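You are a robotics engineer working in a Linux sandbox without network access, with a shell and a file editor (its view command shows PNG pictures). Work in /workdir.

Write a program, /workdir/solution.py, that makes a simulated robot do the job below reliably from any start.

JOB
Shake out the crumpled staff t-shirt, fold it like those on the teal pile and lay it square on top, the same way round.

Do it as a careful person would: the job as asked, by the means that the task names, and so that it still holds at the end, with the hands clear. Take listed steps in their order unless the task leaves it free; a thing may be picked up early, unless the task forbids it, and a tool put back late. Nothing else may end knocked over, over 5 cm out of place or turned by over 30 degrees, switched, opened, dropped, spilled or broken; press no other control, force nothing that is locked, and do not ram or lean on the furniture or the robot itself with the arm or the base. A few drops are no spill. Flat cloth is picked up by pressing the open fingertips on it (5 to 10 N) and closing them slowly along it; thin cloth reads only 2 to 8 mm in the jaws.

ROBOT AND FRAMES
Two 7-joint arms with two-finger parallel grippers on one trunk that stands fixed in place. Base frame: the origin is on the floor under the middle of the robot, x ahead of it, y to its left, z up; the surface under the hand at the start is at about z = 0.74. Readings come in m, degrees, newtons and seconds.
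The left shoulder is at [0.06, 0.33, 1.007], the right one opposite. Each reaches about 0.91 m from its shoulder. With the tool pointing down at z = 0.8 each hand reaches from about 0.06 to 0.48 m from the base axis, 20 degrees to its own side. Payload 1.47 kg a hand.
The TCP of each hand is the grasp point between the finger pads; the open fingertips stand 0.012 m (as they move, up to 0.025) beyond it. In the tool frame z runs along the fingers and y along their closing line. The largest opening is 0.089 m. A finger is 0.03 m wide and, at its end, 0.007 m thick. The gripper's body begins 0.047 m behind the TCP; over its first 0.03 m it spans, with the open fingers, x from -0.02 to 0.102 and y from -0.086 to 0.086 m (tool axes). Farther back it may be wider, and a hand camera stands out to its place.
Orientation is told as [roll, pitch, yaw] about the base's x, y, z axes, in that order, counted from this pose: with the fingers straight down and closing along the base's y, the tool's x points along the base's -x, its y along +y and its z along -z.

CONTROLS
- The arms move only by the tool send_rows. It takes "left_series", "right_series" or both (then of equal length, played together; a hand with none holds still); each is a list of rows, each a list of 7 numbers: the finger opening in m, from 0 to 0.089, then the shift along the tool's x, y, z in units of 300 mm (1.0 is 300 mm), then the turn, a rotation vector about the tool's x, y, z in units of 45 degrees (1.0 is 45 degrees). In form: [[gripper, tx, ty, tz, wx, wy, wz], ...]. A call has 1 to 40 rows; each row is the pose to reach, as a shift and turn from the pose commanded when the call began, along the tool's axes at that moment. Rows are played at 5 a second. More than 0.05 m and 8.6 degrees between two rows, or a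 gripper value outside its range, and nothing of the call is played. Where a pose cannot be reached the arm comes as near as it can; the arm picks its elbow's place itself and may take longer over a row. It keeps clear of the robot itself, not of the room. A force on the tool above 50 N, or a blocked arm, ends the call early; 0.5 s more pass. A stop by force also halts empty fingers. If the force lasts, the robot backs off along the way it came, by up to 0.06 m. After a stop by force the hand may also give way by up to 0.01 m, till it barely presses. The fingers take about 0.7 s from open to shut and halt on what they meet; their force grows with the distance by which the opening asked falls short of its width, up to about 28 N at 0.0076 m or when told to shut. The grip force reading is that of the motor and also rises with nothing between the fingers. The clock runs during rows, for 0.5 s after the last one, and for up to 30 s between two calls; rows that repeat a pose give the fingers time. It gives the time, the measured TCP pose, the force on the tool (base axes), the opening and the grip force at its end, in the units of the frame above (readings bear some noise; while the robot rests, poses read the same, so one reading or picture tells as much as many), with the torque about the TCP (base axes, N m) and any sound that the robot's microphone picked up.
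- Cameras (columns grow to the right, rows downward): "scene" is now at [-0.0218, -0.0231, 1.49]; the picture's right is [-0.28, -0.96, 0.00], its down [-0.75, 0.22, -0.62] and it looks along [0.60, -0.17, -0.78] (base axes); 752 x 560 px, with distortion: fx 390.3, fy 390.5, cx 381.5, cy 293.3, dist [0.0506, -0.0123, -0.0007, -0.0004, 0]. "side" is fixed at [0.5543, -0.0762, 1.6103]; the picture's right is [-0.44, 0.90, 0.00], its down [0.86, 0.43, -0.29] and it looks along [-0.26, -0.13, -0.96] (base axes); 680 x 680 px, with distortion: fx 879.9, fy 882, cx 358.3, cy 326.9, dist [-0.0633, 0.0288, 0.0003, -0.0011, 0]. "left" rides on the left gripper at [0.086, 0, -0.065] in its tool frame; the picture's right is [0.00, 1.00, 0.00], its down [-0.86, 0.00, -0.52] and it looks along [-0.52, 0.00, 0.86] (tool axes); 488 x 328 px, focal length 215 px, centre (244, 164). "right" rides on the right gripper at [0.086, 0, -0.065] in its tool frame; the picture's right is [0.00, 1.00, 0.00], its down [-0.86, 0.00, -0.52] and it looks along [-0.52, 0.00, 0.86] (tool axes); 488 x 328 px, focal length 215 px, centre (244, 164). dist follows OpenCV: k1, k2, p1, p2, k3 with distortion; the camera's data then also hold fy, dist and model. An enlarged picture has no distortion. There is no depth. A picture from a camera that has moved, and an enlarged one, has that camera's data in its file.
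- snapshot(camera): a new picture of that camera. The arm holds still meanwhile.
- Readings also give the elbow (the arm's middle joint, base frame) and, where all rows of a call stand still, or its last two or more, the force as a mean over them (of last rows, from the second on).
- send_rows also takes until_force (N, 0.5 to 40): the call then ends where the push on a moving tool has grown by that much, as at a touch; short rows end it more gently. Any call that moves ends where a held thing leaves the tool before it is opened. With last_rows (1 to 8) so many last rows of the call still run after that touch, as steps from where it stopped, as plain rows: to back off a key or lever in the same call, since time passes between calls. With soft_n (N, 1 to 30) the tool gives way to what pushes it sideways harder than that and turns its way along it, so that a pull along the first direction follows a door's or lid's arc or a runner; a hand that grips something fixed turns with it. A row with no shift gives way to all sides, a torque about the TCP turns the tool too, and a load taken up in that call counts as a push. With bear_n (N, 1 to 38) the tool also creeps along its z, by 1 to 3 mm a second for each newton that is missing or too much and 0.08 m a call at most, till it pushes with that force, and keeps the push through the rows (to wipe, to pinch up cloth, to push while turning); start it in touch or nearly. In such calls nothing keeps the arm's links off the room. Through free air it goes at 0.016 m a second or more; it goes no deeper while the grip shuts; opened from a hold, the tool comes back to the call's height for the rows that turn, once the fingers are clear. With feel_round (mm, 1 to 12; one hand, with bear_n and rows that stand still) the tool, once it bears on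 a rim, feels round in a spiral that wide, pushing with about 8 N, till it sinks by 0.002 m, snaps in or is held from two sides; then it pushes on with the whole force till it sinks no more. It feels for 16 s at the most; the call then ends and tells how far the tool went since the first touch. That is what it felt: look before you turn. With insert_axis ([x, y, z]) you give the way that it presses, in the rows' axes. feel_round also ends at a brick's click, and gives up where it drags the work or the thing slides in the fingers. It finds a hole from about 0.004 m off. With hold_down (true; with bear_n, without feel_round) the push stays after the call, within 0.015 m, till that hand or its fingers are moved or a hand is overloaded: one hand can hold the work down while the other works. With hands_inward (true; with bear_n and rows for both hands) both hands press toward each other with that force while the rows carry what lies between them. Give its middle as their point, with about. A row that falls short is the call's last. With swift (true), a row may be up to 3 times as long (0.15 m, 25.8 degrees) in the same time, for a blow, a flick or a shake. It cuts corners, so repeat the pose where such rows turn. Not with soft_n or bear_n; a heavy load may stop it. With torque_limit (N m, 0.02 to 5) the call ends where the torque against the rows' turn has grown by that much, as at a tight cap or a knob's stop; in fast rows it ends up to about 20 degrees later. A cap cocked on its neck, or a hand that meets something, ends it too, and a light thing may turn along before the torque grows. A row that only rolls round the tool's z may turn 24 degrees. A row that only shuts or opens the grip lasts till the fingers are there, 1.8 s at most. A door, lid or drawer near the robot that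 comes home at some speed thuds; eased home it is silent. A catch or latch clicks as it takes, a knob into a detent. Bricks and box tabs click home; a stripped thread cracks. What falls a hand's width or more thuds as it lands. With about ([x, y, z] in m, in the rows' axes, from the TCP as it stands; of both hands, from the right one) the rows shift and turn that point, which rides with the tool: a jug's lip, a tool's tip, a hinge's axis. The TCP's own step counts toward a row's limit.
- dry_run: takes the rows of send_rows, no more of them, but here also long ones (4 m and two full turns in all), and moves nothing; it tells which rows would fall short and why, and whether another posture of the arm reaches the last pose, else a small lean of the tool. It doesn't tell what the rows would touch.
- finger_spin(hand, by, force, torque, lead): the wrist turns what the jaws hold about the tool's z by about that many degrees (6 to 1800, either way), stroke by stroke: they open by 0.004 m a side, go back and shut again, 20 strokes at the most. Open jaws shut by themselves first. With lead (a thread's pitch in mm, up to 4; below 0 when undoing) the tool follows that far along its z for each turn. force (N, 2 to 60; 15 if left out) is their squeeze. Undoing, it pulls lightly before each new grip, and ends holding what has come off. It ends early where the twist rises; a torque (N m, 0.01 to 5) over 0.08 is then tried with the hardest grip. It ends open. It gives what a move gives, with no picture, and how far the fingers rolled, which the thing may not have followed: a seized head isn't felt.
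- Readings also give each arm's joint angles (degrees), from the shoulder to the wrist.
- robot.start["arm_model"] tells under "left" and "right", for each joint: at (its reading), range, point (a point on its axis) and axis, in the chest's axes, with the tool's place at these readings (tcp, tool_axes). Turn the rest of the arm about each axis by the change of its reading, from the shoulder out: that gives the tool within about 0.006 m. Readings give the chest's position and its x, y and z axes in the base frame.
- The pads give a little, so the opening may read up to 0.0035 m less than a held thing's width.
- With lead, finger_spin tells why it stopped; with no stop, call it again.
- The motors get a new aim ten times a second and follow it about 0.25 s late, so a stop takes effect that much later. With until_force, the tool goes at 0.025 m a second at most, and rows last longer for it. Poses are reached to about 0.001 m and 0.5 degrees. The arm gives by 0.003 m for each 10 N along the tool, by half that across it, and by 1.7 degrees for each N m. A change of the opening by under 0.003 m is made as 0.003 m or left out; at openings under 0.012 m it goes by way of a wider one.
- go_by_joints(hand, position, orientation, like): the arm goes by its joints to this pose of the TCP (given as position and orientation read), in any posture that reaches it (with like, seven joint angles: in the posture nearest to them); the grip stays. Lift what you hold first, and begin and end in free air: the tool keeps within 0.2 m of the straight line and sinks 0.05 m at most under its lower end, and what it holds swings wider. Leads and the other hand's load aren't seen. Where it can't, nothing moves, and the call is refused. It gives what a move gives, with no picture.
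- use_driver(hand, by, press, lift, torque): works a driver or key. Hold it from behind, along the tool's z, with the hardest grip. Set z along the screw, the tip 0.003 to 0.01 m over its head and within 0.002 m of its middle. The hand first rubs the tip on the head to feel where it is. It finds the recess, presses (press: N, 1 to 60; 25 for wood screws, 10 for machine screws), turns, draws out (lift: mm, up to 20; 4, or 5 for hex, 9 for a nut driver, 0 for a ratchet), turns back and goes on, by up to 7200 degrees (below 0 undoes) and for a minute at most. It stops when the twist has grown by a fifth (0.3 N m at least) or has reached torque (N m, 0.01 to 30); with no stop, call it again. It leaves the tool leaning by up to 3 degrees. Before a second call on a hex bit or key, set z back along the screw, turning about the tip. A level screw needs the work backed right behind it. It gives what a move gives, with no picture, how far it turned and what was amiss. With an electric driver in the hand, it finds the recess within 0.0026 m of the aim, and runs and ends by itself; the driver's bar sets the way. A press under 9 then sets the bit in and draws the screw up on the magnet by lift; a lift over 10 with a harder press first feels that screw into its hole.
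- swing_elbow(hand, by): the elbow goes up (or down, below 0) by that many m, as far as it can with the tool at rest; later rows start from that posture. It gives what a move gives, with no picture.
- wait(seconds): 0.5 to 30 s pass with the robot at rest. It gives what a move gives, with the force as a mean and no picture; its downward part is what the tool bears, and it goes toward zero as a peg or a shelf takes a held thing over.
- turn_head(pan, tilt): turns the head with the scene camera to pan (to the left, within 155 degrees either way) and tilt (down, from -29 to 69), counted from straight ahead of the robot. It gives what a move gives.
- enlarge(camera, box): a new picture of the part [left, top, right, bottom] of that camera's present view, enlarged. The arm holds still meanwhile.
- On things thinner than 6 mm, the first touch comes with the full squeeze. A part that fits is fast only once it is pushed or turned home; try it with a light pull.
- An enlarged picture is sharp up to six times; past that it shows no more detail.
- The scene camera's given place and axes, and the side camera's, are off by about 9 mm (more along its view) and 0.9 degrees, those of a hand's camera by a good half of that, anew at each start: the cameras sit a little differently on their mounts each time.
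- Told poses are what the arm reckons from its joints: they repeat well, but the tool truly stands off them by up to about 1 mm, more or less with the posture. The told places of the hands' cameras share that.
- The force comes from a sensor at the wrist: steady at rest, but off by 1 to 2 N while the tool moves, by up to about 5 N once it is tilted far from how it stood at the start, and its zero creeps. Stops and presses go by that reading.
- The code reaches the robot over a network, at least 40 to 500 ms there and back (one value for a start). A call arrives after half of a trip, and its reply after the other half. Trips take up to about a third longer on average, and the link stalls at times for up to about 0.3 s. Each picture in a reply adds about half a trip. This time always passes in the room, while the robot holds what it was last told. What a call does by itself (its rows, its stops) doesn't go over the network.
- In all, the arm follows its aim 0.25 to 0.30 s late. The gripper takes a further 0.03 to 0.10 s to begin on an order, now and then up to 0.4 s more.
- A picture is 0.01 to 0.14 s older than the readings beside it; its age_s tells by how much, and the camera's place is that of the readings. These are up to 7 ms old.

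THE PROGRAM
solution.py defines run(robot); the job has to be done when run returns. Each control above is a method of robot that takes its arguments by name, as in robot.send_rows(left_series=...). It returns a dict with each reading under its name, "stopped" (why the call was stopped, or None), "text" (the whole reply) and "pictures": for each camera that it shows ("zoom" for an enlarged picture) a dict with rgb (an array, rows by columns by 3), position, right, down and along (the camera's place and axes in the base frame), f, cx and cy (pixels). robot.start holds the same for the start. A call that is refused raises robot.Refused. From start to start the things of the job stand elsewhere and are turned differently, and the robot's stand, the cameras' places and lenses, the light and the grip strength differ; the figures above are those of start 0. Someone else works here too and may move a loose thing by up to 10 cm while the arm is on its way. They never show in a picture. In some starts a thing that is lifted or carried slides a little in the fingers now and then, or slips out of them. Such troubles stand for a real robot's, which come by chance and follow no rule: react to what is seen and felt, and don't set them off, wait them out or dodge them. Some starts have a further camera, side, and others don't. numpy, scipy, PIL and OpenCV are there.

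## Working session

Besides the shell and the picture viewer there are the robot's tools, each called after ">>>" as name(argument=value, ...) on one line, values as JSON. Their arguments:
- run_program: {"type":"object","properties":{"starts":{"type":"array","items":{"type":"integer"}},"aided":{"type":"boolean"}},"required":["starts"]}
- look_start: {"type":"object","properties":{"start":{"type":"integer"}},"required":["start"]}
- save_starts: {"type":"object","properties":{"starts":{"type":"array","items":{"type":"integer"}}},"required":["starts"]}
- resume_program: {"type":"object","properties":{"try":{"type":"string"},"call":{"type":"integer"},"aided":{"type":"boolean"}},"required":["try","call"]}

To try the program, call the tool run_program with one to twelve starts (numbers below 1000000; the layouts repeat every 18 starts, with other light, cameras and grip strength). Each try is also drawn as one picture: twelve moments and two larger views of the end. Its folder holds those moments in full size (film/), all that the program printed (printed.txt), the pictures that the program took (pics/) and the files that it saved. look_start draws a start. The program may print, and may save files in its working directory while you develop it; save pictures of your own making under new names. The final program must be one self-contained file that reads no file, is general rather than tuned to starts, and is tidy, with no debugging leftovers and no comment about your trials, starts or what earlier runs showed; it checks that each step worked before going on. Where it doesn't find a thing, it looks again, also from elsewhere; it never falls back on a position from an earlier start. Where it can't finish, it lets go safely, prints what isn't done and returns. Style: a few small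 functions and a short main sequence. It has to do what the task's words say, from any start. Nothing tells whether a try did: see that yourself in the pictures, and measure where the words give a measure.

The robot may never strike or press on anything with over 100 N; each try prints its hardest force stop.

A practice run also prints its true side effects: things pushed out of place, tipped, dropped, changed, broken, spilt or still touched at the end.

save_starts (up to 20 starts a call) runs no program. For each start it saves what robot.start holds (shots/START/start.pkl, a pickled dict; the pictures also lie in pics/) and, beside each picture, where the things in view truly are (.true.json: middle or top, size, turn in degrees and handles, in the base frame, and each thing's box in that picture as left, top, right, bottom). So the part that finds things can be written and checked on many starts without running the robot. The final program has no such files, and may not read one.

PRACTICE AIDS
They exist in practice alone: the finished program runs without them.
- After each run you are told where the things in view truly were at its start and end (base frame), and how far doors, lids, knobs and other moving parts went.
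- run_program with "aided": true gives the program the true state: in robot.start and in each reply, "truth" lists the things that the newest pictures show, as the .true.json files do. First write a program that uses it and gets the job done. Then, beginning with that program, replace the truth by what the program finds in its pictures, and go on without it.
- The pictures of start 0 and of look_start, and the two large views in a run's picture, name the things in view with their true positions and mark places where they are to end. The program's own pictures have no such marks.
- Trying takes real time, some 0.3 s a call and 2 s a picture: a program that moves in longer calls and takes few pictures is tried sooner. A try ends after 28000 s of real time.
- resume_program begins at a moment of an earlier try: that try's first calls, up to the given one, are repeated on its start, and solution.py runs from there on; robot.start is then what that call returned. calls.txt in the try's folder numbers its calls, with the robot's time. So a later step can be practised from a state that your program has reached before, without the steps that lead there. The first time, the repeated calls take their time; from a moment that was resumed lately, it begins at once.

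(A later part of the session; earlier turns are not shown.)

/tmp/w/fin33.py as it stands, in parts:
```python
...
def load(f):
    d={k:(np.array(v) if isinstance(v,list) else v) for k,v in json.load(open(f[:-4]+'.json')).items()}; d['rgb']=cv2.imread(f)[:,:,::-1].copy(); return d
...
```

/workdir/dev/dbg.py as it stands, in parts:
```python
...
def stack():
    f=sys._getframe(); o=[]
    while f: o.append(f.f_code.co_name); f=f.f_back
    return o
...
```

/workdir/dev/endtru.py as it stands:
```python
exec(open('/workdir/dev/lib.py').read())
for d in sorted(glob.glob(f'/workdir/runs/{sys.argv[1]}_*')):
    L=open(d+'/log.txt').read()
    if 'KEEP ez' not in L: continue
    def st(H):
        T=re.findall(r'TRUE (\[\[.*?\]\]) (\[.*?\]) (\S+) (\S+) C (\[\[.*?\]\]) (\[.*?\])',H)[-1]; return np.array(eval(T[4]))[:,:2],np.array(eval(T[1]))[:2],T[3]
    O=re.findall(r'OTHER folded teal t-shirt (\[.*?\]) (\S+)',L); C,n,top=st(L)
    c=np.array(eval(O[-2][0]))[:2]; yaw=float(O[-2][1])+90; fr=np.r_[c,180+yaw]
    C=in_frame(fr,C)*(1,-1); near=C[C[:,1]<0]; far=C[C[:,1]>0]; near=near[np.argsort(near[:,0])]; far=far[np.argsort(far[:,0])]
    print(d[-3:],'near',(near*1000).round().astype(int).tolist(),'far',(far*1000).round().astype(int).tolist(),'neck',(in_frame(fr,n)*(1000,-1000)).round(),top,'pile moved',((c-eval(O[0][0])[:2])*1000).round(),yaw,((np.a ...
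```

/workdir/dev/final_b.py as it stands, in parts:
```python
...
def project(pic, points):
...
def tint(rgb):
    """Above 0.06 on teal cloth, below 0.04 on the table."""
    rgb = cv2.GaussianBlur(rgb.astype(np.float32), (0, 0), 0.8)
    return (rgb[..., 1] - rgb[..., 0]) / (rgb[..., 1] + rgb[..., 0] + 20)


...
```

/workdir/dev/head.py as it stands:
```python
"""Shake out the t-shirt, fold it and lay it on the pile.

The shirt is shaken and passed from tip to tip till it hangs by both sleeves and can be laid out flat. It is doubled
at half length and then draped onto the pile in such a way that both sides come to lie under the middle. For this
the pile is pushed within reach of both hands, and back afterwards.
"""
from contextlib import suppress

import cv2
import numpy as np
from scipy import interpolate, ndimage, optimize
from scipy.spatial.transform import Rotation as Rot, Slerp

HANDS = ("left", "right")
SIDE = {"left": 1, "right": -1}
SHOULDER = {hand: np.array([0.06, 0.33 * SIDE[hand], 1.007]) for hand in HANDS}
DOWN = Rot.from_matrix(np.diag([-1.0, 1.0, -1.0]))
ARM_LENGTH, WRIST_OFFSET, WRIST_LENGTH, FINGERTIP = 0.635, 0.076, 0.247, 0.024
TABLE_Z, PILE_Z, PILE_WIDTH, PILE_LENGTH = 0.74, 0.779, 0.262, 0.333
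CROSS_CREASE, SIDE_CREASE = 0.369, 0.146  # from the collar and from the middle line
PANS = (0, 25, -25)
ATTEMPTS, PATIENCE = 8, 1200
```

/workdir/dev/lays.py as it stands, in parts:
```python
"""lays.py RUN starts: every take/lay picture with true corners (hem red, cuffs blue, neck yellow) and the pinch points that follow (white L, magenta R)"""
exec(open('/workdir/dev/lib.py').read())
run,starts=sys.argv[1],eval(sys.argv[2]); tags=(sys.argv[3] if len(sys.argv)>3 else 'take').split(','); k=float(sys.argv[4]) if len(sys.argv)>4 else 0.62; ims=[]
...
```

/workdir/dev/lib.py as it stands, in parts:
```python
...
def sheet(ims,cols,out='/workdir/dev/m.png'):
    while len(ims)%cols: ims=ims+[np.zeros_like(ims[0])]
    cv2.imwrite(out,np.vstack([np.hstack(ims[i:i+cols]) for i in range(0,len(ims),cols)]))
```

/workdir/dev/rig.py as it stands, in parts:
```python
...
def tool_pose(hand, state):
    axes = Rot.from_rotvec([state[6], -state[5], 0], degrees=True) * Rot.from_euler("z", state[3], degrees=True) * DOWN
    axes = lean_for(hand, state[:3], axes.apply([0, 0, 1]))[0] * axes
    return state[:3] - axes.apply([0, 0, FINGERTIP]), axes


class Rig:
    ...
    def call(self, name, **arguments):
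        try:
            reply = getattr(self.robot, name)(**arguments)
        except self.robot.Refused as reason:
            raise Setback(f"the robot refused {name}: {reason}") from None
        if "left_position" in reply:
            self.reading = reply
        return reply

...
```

View /workdir/dev/m2.png

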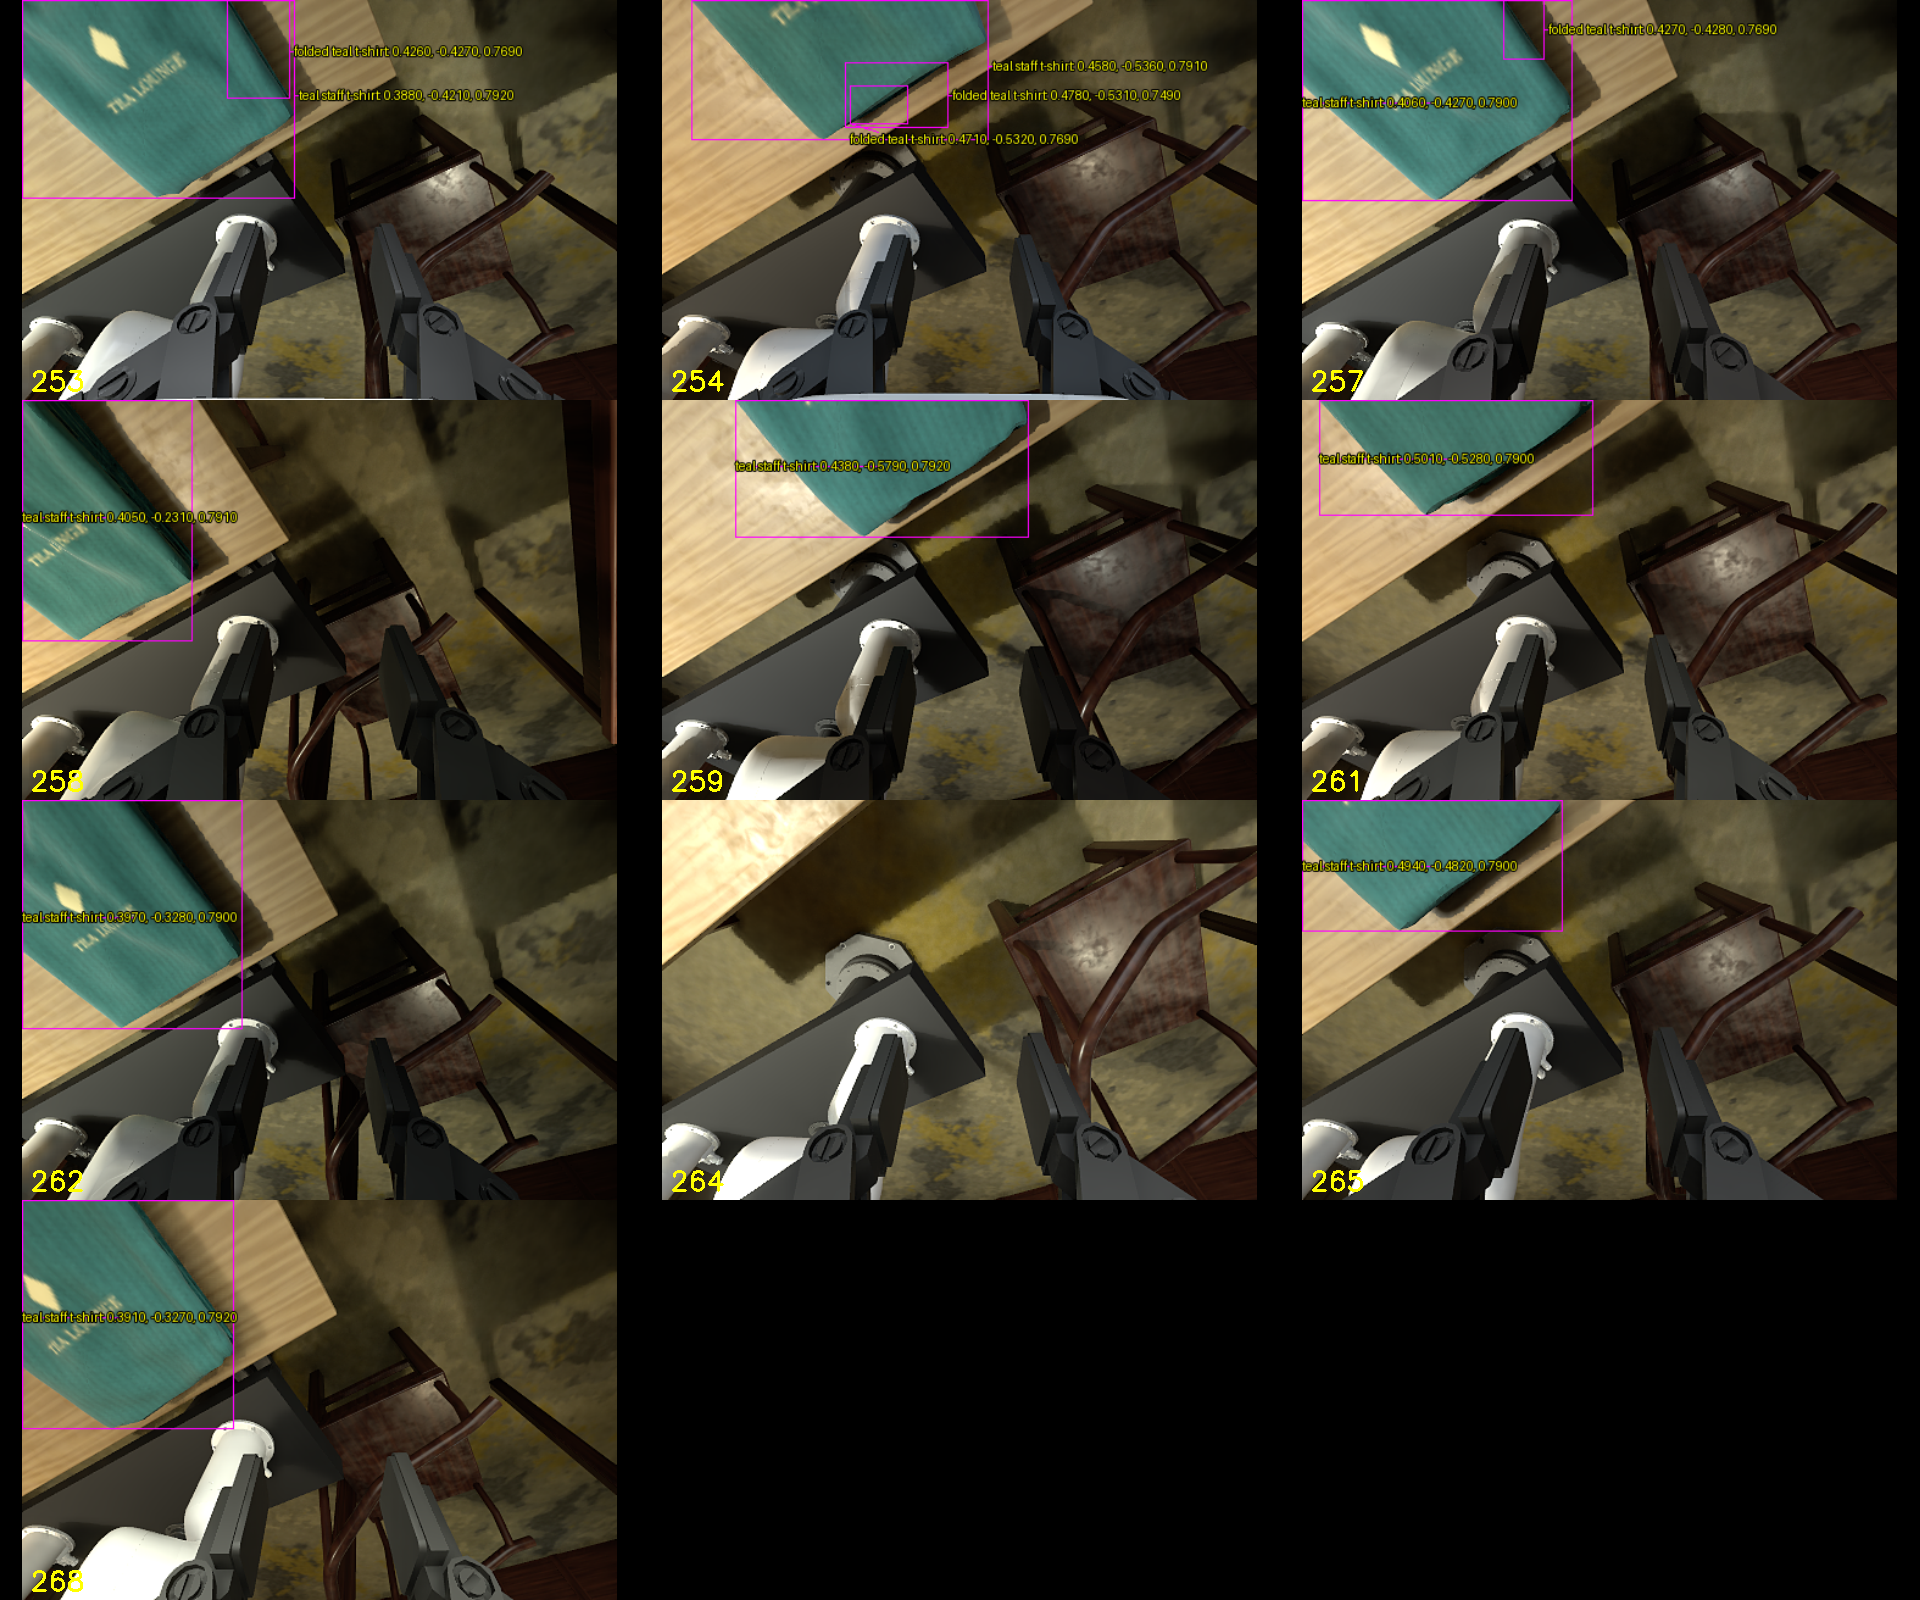

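```bash
cd /workdir; cat > /tmp/w/near33.py <<'E'
exec(open('/workdir/dev/lib.py').read()+open('/workdir/dev/rig.py').read())
tcp,axes=tool_pose('right',np.array([0.22,-0.6,1.08,150,0.05,0,0]))
k=400/328
cam=dict(position=tcp+axes.apply([0.086,0,-0.065]),right=axes.apply([0,1,0]),down=axes.apply(np.array([-0.856,0,-0.517])),along=axes.apply(np.array([-0.517,0,0.856])),f=215*k,cx=244*k,cy=164*k)
print(cam['position'])
TRUE={253:(.426,-.427),254:(.471,-.532),257:(.427,-.428),258:(.425,-.228),259:(.475,-.578),261:(.525,-.528),262:(.425,-.328),265:(.525,-.478),268:(.425,-.328)}
ims=[]
for s,(px_,py_) in TRUE.items():
    im=cv2.imread(f'/workdir/runs/033_start{s}/film.png')[600:,662:1257,::-1].copy()
    xs=np.arange(px_-0.12,px_-0.27,-0.0005); ys=np.arange(py_+0.19,py_-0.19,-0.0005)
    X,Y=np.meshgrid(xs,ys,indexing='ij')
    def view(z): return cv2.remap(im,project(cam,np.stack([X,Y,np.full_like(X,z)],-1)).astype(np.float32),None,cv2.INTER_CUBIC)
    t=view(0.74); g=cv2.GaussianBlur(t.astype(np.float32).sum(2),(0,0),1.5)
    band=(xs<px_-0.215)&(xs>px_-0.26)
    cols=np.arange(120,640,10); E=np.array([xs[band][np.argmax(-np.gradient(g[:,c])[band])] for c in cols])
    ok=abs(E-np.median(E))<0.008; p=np.polyfit(ys[cols][ok],E[ok],1)
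    v=view(0.785); m=ndimage.binary_opening(tint(v)>0.06,iterations=2); m=ndimage.binary_closing(m,iterations=4)
    lab,n=ndimage.label(m); m=lab==np.argmax(np.bincount(lab.ravel())[1:])+1
    inner=[c for c in range(len(ys)) if abs(ys[c]-py_)<0.115 and m[:,c].any()]
    x=np.array([xs[np.flatnonzero(m[:,c]).max()] for c in inner])-(np.polyval(p,ys[inner])-( round(px_,3) if s!=254 else .475)+0.235)
    over=(px_-0.186)-x
    print(s,'table edge off %.0f mm'%(1000*(np.polyval(p,py_)-px_+0.235)),'beyond the pile near edge: median %.0f max %.0f mm, bulge beyond own median %.0f mm'%(1000*np.median(over),1000*over.max(),1000*(over.max()-np.median(over))))
    o=v[:,:,::-1].copy(); r=int((xs[0]-(px_-0.186+np.polyval(p,py_)-px_+0.235))/0.0005)
    cv2.line(o,(0,r),(760,r),(0,0,255),1); cv2.line(o,(0,r+30),(760,r+30),(255,0,0),1); cv2.putText(o,str(s),(3,20),0,0.7,(0,255,255),2); ims.append(o[:300,:760])
sheet(ims,2)
E
python3 /tmp/w/near33.py
```

```text
[ 0.29447818 -0.643       1.169     ]
253 table edge off 10 mm beyond the pile near edge: median 20 max 25 mm, bulge beyond own median 5 mm
254 table edge off 7 mm beyond the pile near edge: median 5 max 6 mm, bulge beyond own median 2 mm
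257 table edge off 2 mm beyond the pile near edge: median 5 max 8 mm, bulge beyond own median 3 mm
258 table edge off 10 mm beyond the pile near edge: median 7 max 16 mm, bulge beyond own median 9 mm
259 table edge off 0 mm beyond the pile near edge: median 25 max 27 mm, bulge beyond own median 2 mm
261 table edge off 4 mm beyond the pile near edge: median 14 max 16 mm, bulge beyond own median 2 mm
262 table edge off 3 mm beyond the pile near edge: median 18 max 19 mm, bulge beyond own median 1 mm
265 table edge off 19 mm beyond the pile near edge: median 15 max 16 mm, bulge beyond own median 1 mm
268 table edge off 6 mm beyond the pile near edge: median 22 max 28 mm, bulge beyond own median 6 mm
```

View /workdir/dev/m.png

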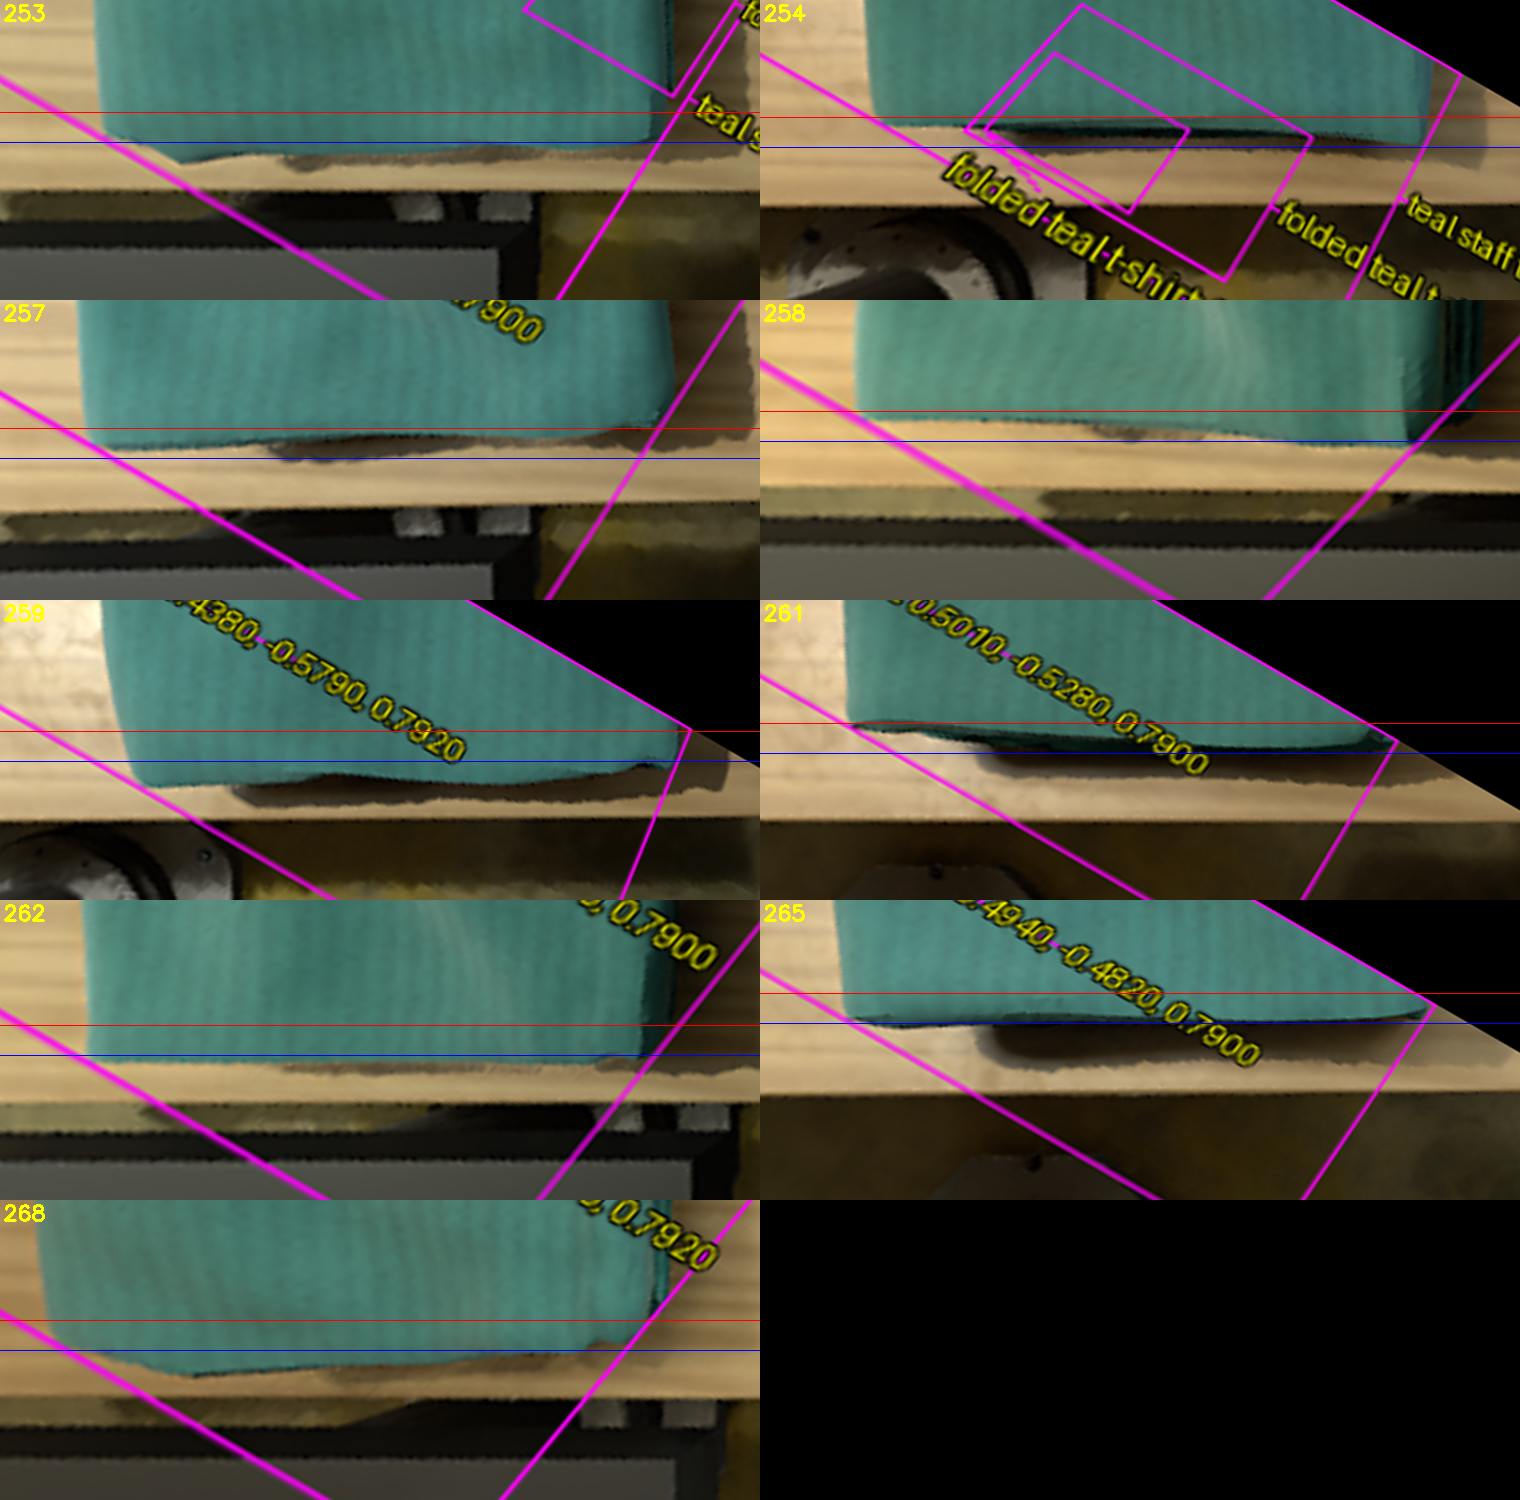

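```bash
cd /workdir; python3 dev/endtru.py 024; python3 dev/endtru.py 031; tail -12 runs/024_start198/log.txt | cut -c1-600; cat dev/dbg.py; cat dev/e22.py; cat dev/res.py; cat dev/mk.sh
```

```text
198 near [[-126, -180], [133, -191]] far [[-137, 154], [153, 143]] neck [ 12. 168.] 0.816 pile moved [-5. -2.] 1.0 [-5.  7.] -91.0
199 near [[-121, -193], [124, -187]] far [[-132, 157], [142, 143]] neck [-16. 167.] 0.819 pile moved [ 0. -5.] 1.0 [2. 5.] -91.0
202 near [[-139, -178], [117, -188]] far [[-140, 156], [148, 148]] neck [  5. 170.] 0.813 pile moved [ 1. -3.] 1.0 [4. 7.] -91.0
204 near [[-135, -181], [134, -196]] far [[-125, 159], [155, 127]] neck [  5. 159.] 0.814 pile moved [0. 0.] 1.0 [0. 0.] -91.0
205 near [[-135, -181], [129, -189]] far [[-137, 161], [147, 150]] neck [  8. 169.] 0.813 pile moved [-8. -5.] 0.0 [-7.  3.] -91.0
206 near [[-136, -183], [135, -198]] far [[-133, 158], [153, 143]] neck [ 12. 163.] 0.815 pile moved [0. 0.] 1.0 [0. 0.] -91.0
209 near [[-137, -171], [128, -189]] far [[-139, 158], [148, 134]] neck [  6. 165.] 0.814 pile moved [ 5. -2.] 1.0 [8. 7.] -91.0
216 near [[-136, -181], [142, -187]] far [[-134, 154], [149, 146]] neck [  8. 166.] 0.816 pile moved [ -4. -14.] 0.0 [-4. -5.] -91.0
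219 near [[-131, -183], [135, -188]] far [[-143, 146], [145, 128]] neck [ 10. 153.] 0.823 pile moved [-4. -4.] 0.0 [-3.  4.] -91.0
221 near [[-140, -173], [131, -184]] far [[-145, 155], [151, 146]] neck [ 15. 172.] 0.816 pile moved [ 6. -6.] 0.0 [7. 3.] -91.0
224 near [[-127, -177], [134, -194]] far [[-122, 160], [162, 123]] neck [ 22. 161.] 0.816 pile moved [0. 0.] 1.0 [0. 0.] -91.0
230 near [[-122, -189], [133, -203]] far [[-118, 151], [171, 132]] neck [ 16. 154.] 0.813 pile moved [0. 0.] 1.0 [0. 0.] -91.0
231 near [[-137, -187], [137, -198]] far [[-131, 148], [159, 132]] neck [  9. 157.] 0.812 pile moved [0. 0.] 1.0 [0. 0.] -91.0
113 snapshot 324.2 r1 | l [0.222, 0.6, 1.085] F[-0.1, -0.3, -0.2] o0.0604 | r [0.221, -0.6, 1.081] F[-0.1, -0.4, -0.2] o0.0496  J [-56, -31, -1, -35, -32, -16]
   TRUE [[0.587, -0.543, 0.781], [0.563, -0.615, 0.781], [0.505, -0.565, 0.801], [0.523, -0.638, 0.78]] [0.638, -0.585, 0.781] 0.3 0.816 C [[0.616, -0.726, 0.789], [0.622, -0.436, 0.784], [0.288, -0.453, 0.813], [0.281, -0.712, 0.794]] [0.449, -0.58, 0.79]
   OTHER folded teal t-shirt [0.47, -0.576, 0.769] -89.0
   OTHER folded teal t-shirt [0.476, -0.575, 0.749] -91.0
KEEP end
END
114 snapshot 324.2 r1 | l [0.222, 0.6, 1.085] F[-0.1, -0.3, -0.2] o0.0604 | r [0.221, -0.6, 1.081] F[-0.1, -0.4, -0.2] o0.0496  J [-56, -31, -1, -35, -32, -16]
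   TRUE [[0.587, -0.543, 0.781], [0.563, -0.615, 0.781], [0.505, -0.565, 0.801], [0.523, -0.638, 0.78]] [0.638, -0.585, 0.781] 0.3 0.816 C [[0.616, -0.726, 0.789], [0.622, -0.436, 0.784], [0.288, -0.453, 0.813], [0.281, -0.712, 0.794]] [0.449, -0.58, 0.79]
   OTHER folded teal t-shirt [0.47, -0.576, 0.769] -89.0
   OTHER folded teal t-shirt [0.476, -0.575, 0.749] -91.0
115 enlarge 324.2 r1 | l [0.222, 0.6, 1.085] F[-0.1, -0.3, -0.2] o0.0604 | r [0.221, -0.6, 1.081] F[-0.1, -0.4, -0.2] o0.0496  J [-56, -31, -1, -35, -32, -16]
KEEP ez


# ---- development logging
import time, pickle, traceback, sys
LOG=open('log.txt','w')
def log(*a): print(*[np.round(x,3).tolist() if isinstance(x,(np.ndarray,float)) else x for x in a],file=LOG,flush=True)
_call=Rig.call; _T=[time.time(),0]
LIMIT=[1e9]
class TimeUp(Exception): pass
def stack():
    f=sys._getframe(); o=[]
    while f: o.append(f.f_code.co_name); f=f.f_back
    return o
def _dcall(s,name,**kw):
    if name=='snapshot' and s.reading['clock']>LIMIT[0]:
        LIMIT[0]=1e9; raise TimeUp()
    r=_call(s,name,**kw); _T[1]+=1; q=s.reading
    log(_T[1],name,q.get('clock'),'r%.0f'%(time.time()-_T[0]),*[f"| {h[0]} {np.round(s.tip(h),3).tolist()} F{q[h+'_force']} o{q[h+'_opening']}" for h in HANDS],(r.get('stopped') or '')[:90],'J',[int(x) for h in HANDS for x in q[h+'_joint angles'][:3]]); _T[0]=time.time()
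    for l in r['text'].split('\n'):
        if 'short' in l or 'reach' in l or 'thud' in l: log('   !!',l,q['left_joint angles'],q['right_joint angles'])
    if name=='snapshot' and r.get('truth'):
        for S in r['truth']:
            if 'staff' in S['name']: log('   TRUE',S['own_corners'],S['neck'],S['lies_open'],S['top_z'],'C',S['corners'],S['centre'])
            else: log('   OTHER',S['name'],S['centre'],S.get('yaw'))
    return r
Rig.call=_dcall
def keep(tag,pic):
    log('KEEP',tag); d=dict(pic); d['rgb']=cv2.imencode('.png',np.ascontiguousarray(pic['rgb']))[1]; pickle.dump(d,open(f'k{_T[1]:03d}_{tag}.pkl','wb')); return pic
TAGS=[('take','take'),('fold_in_half','flat'),('take_side_line','pushed'),('doubled_shirt','half'),('check_fold','done'),('return_pile','end'),('spread','lay'),('clear_up','exc'),('__init__','scene')]
_look,_zoom=Rig.look,Rig.zoom
def _dlook(s,pan=0):
    pic=_look(s,pan); st=stack()
    for fn,tag in TAGS:
        if fn in st: return keep(tag,pic)
    return pic
def _dzoom(s,*a):
    pic=_zoom(s,*a); return keep('dz',pic) if 'check_fold' in stack() else pic
Rig.look,Rig.zoom=_dlook,_dzoom
def after(name,f,owner=None):
    old=getattr(owner,name) if owner else globals()[name]
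    def new(*a,**k):
        r=old(*a,**k); f(r,*a); return r
    setattr(owner,name,new) if owner else globals().__setitem__(name,new)
_si=Setback.__init__
def _dsi(s,reason,hold=None): log('SETBACK' if 'pinch' not in stack() else 'missed',reason); _si(s,reason,hold)
Setback.__init__=_dsi
SC=[]
after('__init__',lambda r,s,g:(SC.append(s),log('scene',s.pile,[0,0],s.near,s.far,s.left)),Scene)
after('find_pile',lambda r,s,p:log('pile' if r else 'nopile',s.pile),Scene)
after('camera_error',lambda r,s:log('camera',r,len(s)))
after('body_frame',lambda r,m:log('hem',*r))
after('shake_out',lambda r,*a:log('span',float(np.linalg.norm(r['left']-r['right']))))
after('next_hold',lambda r,*a:log('next','ANY' if r is ANY_TIP else {h:f.__qualname__.split('.')[0] for h,f in r.items()}))
after('pinch',lambda r,g,spots,*a:log('grips',*[g.opening(h)*1000 for h in spots]))
def _pf(r,view,mask):
    if r is None: return log('print none',int(print_cells(view,mask)[0].sum()))
    if 'check_fold' in stack():
        u,v=in_frame(SC[0].pile,places(mask)).T; return log('flaw',in_frame(SC[0].pile,r[:2]),r[2]-SC[0].pile[2],np.array([u.min(),u.max(),-v.max(),-v.min()]))
    fold,facing=side_of(mask,r[:2],180,0.15); log('print',fold,np.array([run_of(mask,on_table(r,(u,0)),facing+180) for u in (-0.076,0.076)]),r[2]-facing)
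after('print_frame',_pf)
after('check_fold',lambda *a:log('GOOD'))
HEAPS={(0.521, -0.181): 0, (0.449, 0.064): 1, (0.503, -0.037): 2, (0.511, -0.049): 3, (0.467, 0.002): 4, (0.495, 0.028): 5, (0.416, 0.263): 6, (0.506, -0.197): 7, (0.634, -0.169): 8, (0.536, -0.155): 9, (0.464, 0.168): 10, (0.472, -0.066): 11, (0.654, -0.165): 12, (0.557, -0.032): 13, (0.562, -0.162): 14, (0.597, -0.154): 15, (0.493, 0.122): 16, (0.632, -0.175): 17}
def layout(robot):
    c=[x for x in robot.start['truth'] if 'staff' in x['name']][0]['centre'][:2]
    return min(HEAPS.items(),key=lambda kv:np.hypot(*np.subtract(kv[0],c)))[1]
DROP=[]
_play=Rig.play
def _dplay(s,paths,**o):
    if DROP and o.get('swift') and DROP[0] in stack():
        hands=DROP[1]; DROP.clear(); log('DROP',hands)
        s.call('send_rows',**{h+'_series':[[w,0,0,0,0,0,0] for w in (0.04,0.04,0.04,0)] for h in hands})
    return _play(s,paths,**o)
Rig.play=_dplay
_run=run; RIG=[]
after('__init__',lambda r,g,robot:RIG.append(g),Rig)
def run(robot):
    RIG.clear(); SC.clear(); setup(robot)
    try:
        _run(robot); g=RIG[0]; LIMIT[0]=1e9; log('END'); keep('ez',g.zoom(g.look(),[*SC[0].pile[:2],PILE_Z],115))
    except Exception as e:
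        log(traceback.format_exc()); print('EXC',repr(e)[:150]); keep('exc',RIG[0].look())
after("crease_area",lambda r,*a:log("crease",r*1e4))
_cf=check_fold; FORCE=[]
def check_fold(rig,scene):
    _cf(rig,scene)
    if FORCE: FORCE.clear(); raise Setback('forced')
def setup(robot): LIMIT[0]=800; FORCE[:]=[1]

def restore(robot, camera, pile, table):
    g=Rig(robot); g.camera_error=np.array(camera); g.pan=0
    for h in HANDS: g.state[h]=np.array([0.22, 0.6*SIDE[h], 1.08, 180+30*SIDE[h], 0.05, 0, 0])
    sc=Scene.__new__(Scene); sc.pile=np.array(pile); sc.near,sc.far,sc.left=table; sc.home=None
    return g,sc
S152=([0.0, 0.003, -0.004, -0.001, 0.001, 0.002],[0.556, -0.231, 181.343],(0.346,1.042,0.449))
def lean_ahead(hand, point):
    for forward in np.arange(0, 61, 3):
        fingers = Rot.from_rotvec([0, -forward, 0], degrees=True).apply([0, 0, -1])
        if lean_for(hand, np.r_[point, TABLE_Z], fingers)[0].magnitude() < 0.02:
            break
    return forward
#!/bin/bash
cd /workdir; cat "$@" > /workdir/solution.py; python3 -m py_compile solution.py; dateTraceback (most recent call last):
  File "/workdir/dev/endtru.py", line 8, in <module>
    c=np.array(eval(O[-2][0]))[:2]; yaw=float(O[-2][1])+90; fr=np.r_[c,180+yaw]
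                    ~^^^^
IndexError: list index out of range
```

```bash
cd /workdir; ls shots | head -30; python3 - <<'E'
import json,glob
for f in sorted(glob.glob('/workdir/shots/0/**/*scene*.true.json',recursive=True))+sorted(glob.glob('/workdir/shots/1/**/*scene*.true.json',recursive=True)):
    print(f); print(json.dumps(json.load(open(f)))[:2500])
E
ls -la --time-style=full-iso runs/033_start253/solution.py runs/033_start259/film.png runs/033_start253/film.png runs/032_start234/film.png runs/032_start235/film.png runs/032_start234/solution.py runs/032_start234/pics/000_scene.png runs/033_start253/pics/000_scene.png dev/final_b.py dev/final_a.py
```

```text
0
1
10
11
12
13
14
15
16
17
2
3
4
5
6
7
8
9
/workdir/shots/0/pics/000_scene.true.json
{"time_s": 0.0, "things": [{"name": "teal staff t-shirt", "centre": [0.521, -0.181, 0.782], "corners": [[0.631, -0.249, 0.751], [0.539, -0.031, 0.748], [0.463, -0.035, 0.747], [0.423, -0.268, 0.763]], "top_z": 0.869, "own_corners": [[0.524, -0.118, 0.742], [0.443, -0.135, 0.741], [0.524, -0.253, 0.741], [0.488, -0.032, 0.741]], "lies_open": 0.13, "neck": [0.547, -0.191, 0.747], "box": [319, 257, 433, 354]}]}
/workdir/shots/1/pics/000_scene.true.json
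{"time_s": 0.0, "things": [{"name": "teal staff t-shirt", "centre": [0.449, 0.064, 0.782], "corners": [[0.577, 0.085, 0.751], [0.365, 0.189, 0.748], [0.309, 0.137, 0.747], [0.431, -0.065, 0.763]], "top_z": 0.869, "own_corners": [[0.41, 0.113, 0.742], [0.36, 0.048, 0.741], [0.498, 0.011, 0.741], [0.326, 0.156, 0.741]], "lies_open": 0.13, "neck": [0.475, 0.074, 0.748], "box": [383, 315, 483, 404]}, {"name": "folded teal t-shirt", "centre": [0.425, -0.424, 0.769], "size": [0.286, 0.372, 0.02], "yaw": -89.0, "tilt": 0, "foot_top_z": [0.76, 0.779], "box": [575, 357, 764, 561]}, {"name": "folded teal t-shirt", "centre": [0.431, -0.432, 0.749], "size": [0.286, 0.372, 0.02], "yaw": -91.0, "tilt": 0, "foot_top_z": [0.736, 0.762], "box": [578, 408, 756, 569]}]}
-rw-r--r-- 1 agent agent   43666 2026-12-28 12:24:57.883932488 +0000 dev/final_a.py
-rw-r--r-- 1 agent agent   43666 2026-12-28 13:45:34.900698830 +0000 dev/final_b.py
-rw-r--r-- 1 agent agent 1299164 1970-01-01 00:00:00.000000000 +0000 runs/032_start234/film.png
-rw-r--r-- 1 agent agent  512521 1970-01-01 00:00:00.000000000 +0000 runs/032_start234/pics/000_scene.png
-rw-r--r-- 1 agent agent   43666 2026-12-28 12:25:49.428610196 +0000 runs/032_start234/solution.py
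-rw-r--r-- 1 agent agent 1277843 1970-01-01 00:00:00.000000000 +0000 runs/032_start235/film.png
-rw-r--r-- 1 agent agent 1300427 1970-01-01 00:00:00.000000000 +0000 runs/033_start253/film.png
-rw-r--r-- 1 agent agent  661618 1970-01-01 00:00:00.000000000 +0000 runs/033_start253/pics/000_scene.png
-rw-r--r-- 1 agent agent   43666 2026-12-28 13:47:24.976978122 +0000 runs/033_start253/solution.py
-rw-r--r-- 1 agent agent 1270745 1970-01-01 00:00:00.000000000 +0000 runs/033_start259/film.png
```

```bash
cd /workdir; cat > /tmp/w/nearcal.py <<'E'
exec(open('/workdir/dev/lib.py').read()+open('/workdir/dev/rig.py').read())
tcp,axes=tool_pose('right',np.array([0.22,-0.6,1.08,150,0.05,0,0]))
k=400/328
cam=dict(position=tcp+axes.apply([0.086,0,-0.065]),right=axes.apply([0,1,0]),down=axes.apply(np.array([-0.856,0,-0.517])),along=axes.apply(np.array([-0.517,0,0.856])),f=215*k,cx=244*k,cy=164*k)
ims=[]
for d in sorted(glob.glob('/workdir/runs/024_*')+glob.glob('/workdir/runs/031_*')):
    L=open(d+'/log.txt').read(); O=re.findall(r'OTHER folded teal t-shirt (\[.*?\]) (\S+)',L)
    if 'KEEP ez' not in L or len(O)<2: continue
    T=re.findall(r'TRUE (\[\[.*?\]\]) (\[.*?\]) (\S+) (\S+) C (\[\[.*?\]\]) (\[.*?\])',L)[-1]; C=np.array(eval(T[4])); C=C[np.argsort(C[:,0])[:2]]; C=C[np.argsort(-C[:,1])]
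    px_,py_=eval(O[-2][0])[:2]; px0=round((px_-0.025)/0.05)*0.05+0.025
    if px0>0.53: continue
    im=cv2.imread(d+'/film.png')[600:,662:1257,::-1].copy()
    xs=np.arange(px_-0.12,px_-0.27,-0.0005); ys=np.arange(py_+0.19,py_-0.19,-0.0005)
    X,Y=np.meshgrid(xs,ys,indexing='ij')
    def view(z): return cv2.remap(im,project(cam,np.stack([X,Y,np.full_like(X,z)],-1)).astype(np.float32),None,cv2.INTER_CUBIC)
    t=view(0.74); g=cv2.GaussianBlur(t.astype(np.float32).sum(2),(0,0),1.5)
    band=(xs<px0-0.215)&(xs>px0-0.26)
    cols=np.arange(120,640,10); E=np.array([xs[band][np.argmax(-np.gradient(g[:,c])[band])] for c in cols])
    ok=abs(E-np.median(E))<0.008; p=np.polyfit(ys[cols][ok],E[ok],1)
    v=view(0.785); m=ndimage.binary_opening(tint(v)>0.06,iterations=2); m=ndimage.binary_closing(m,iterations=4)
    lab,n=ndimage.label(m); m=lab==np.argmax(np.bincount(lab.ravel())[1:])+1
    inner=[c for c in range(len(ys)) if abs(ys[c]-py_)<0.115 and m[:,c].any()]
    x=np.array([xs[np.flatnonzero(m[:,c]).max()] for c in inner])-(np.polyval(p,ys[inner])-px0+0.235)
    over=(px_-0.186)-x
    print(d[-12:],'pile',px_,py_,'picture: left %.0f median %.0f right %.0f max %.0f'%tuple(1000*np.array([over[:20].mean(),np.median(over),over[-20:].mean(),over.max()])),'| true corners: left %.0f right %.0f'%tuple(1000*(px_-0.186-C[:,0])),'z',C[:,2])
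    o=v[:,:,::-1].copy(); off=np.polyval(p,py_)-px0+0.235; r=int((xs[0]-(px_-0.186+off))/0.0005)
    for c in C: cv2.circle(o,(int((ys[0]-c[1])/0.0005),int((xs[0]-c[0]-off)/0.0005)),4,(0,255,255),-1)
    cv2.line(o,(0,r),(760,r),(0,0,255),1); cv2.putText(o,d[-3:],(3,20),0,0.7,(0,255,255),2); ims.append(o[:300,:760])
sheet(ims[:10],2)
E
python3 /tmp/w/nearcal.py
```

```text
024_start198 pile 0.47 -0.576 picture: left 4 median 9 right 12 max 13 | true corners: left -4 right 3 z [0.813 0.794]
024_start199 pile 0.425 -0.429 picture: left 26 median 15 right 9 max 26 | true corners: left 9 right -1 z [0.796 0.798]
024_start202 pile 0.426 -0.427 picture: left 6 median 7 right 8 max 10 | true corners: left -6 right 0 z [0.799 0.794]
024_start204 pile 0.425 -0.224 picture: left 12 median 12 right 14 max 18 | true corners: left -3 right 8 z [0.792 0.809]
024_start205 pile 0.467 -0.579 picture: left 1 median 4 right 10 max 10 | true corners: left -5 right 3 z [0.801 0.81 ]
024_start209 pile 0.43 -0.526 picture: left 5 median 9 right 12 max 12 | true corners: left -13 right 1 z [0.796 0.791]
024_start212 pile 0.525 -0.524 picture: left 13 median 22 right 14 max 28 | true corners: left 9 right 1 z [0.8   0.801]
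024_start214 pile 0.425 -0.324 picture: left 14 median 15 right 12 max 19 | true corners: left -1 right 7 z [0.785 0.79 ]
031_start216 pile 0.471 -0.588 picture: left 5 median 6 right 11 max 11 | true corners: left -5 right 1 z [0.8   0.804]
031_start219 pile 0.471 -0.478 picture: left 7 median 9 right 11 max 14 | true corners: left -3 right 2 z [0.797 0.812]
031_start221 pile 0.431 -0.43 picture: left 4 median 6 right 11 max 12 | true corners: left -13 right -2 z [0.806 0.795]
031_start230 pile 0.525 -0.524 picture: left 9 median 15 right 20 max 21 | true corners: left 5 right 15 z [0.802 0.806]
```

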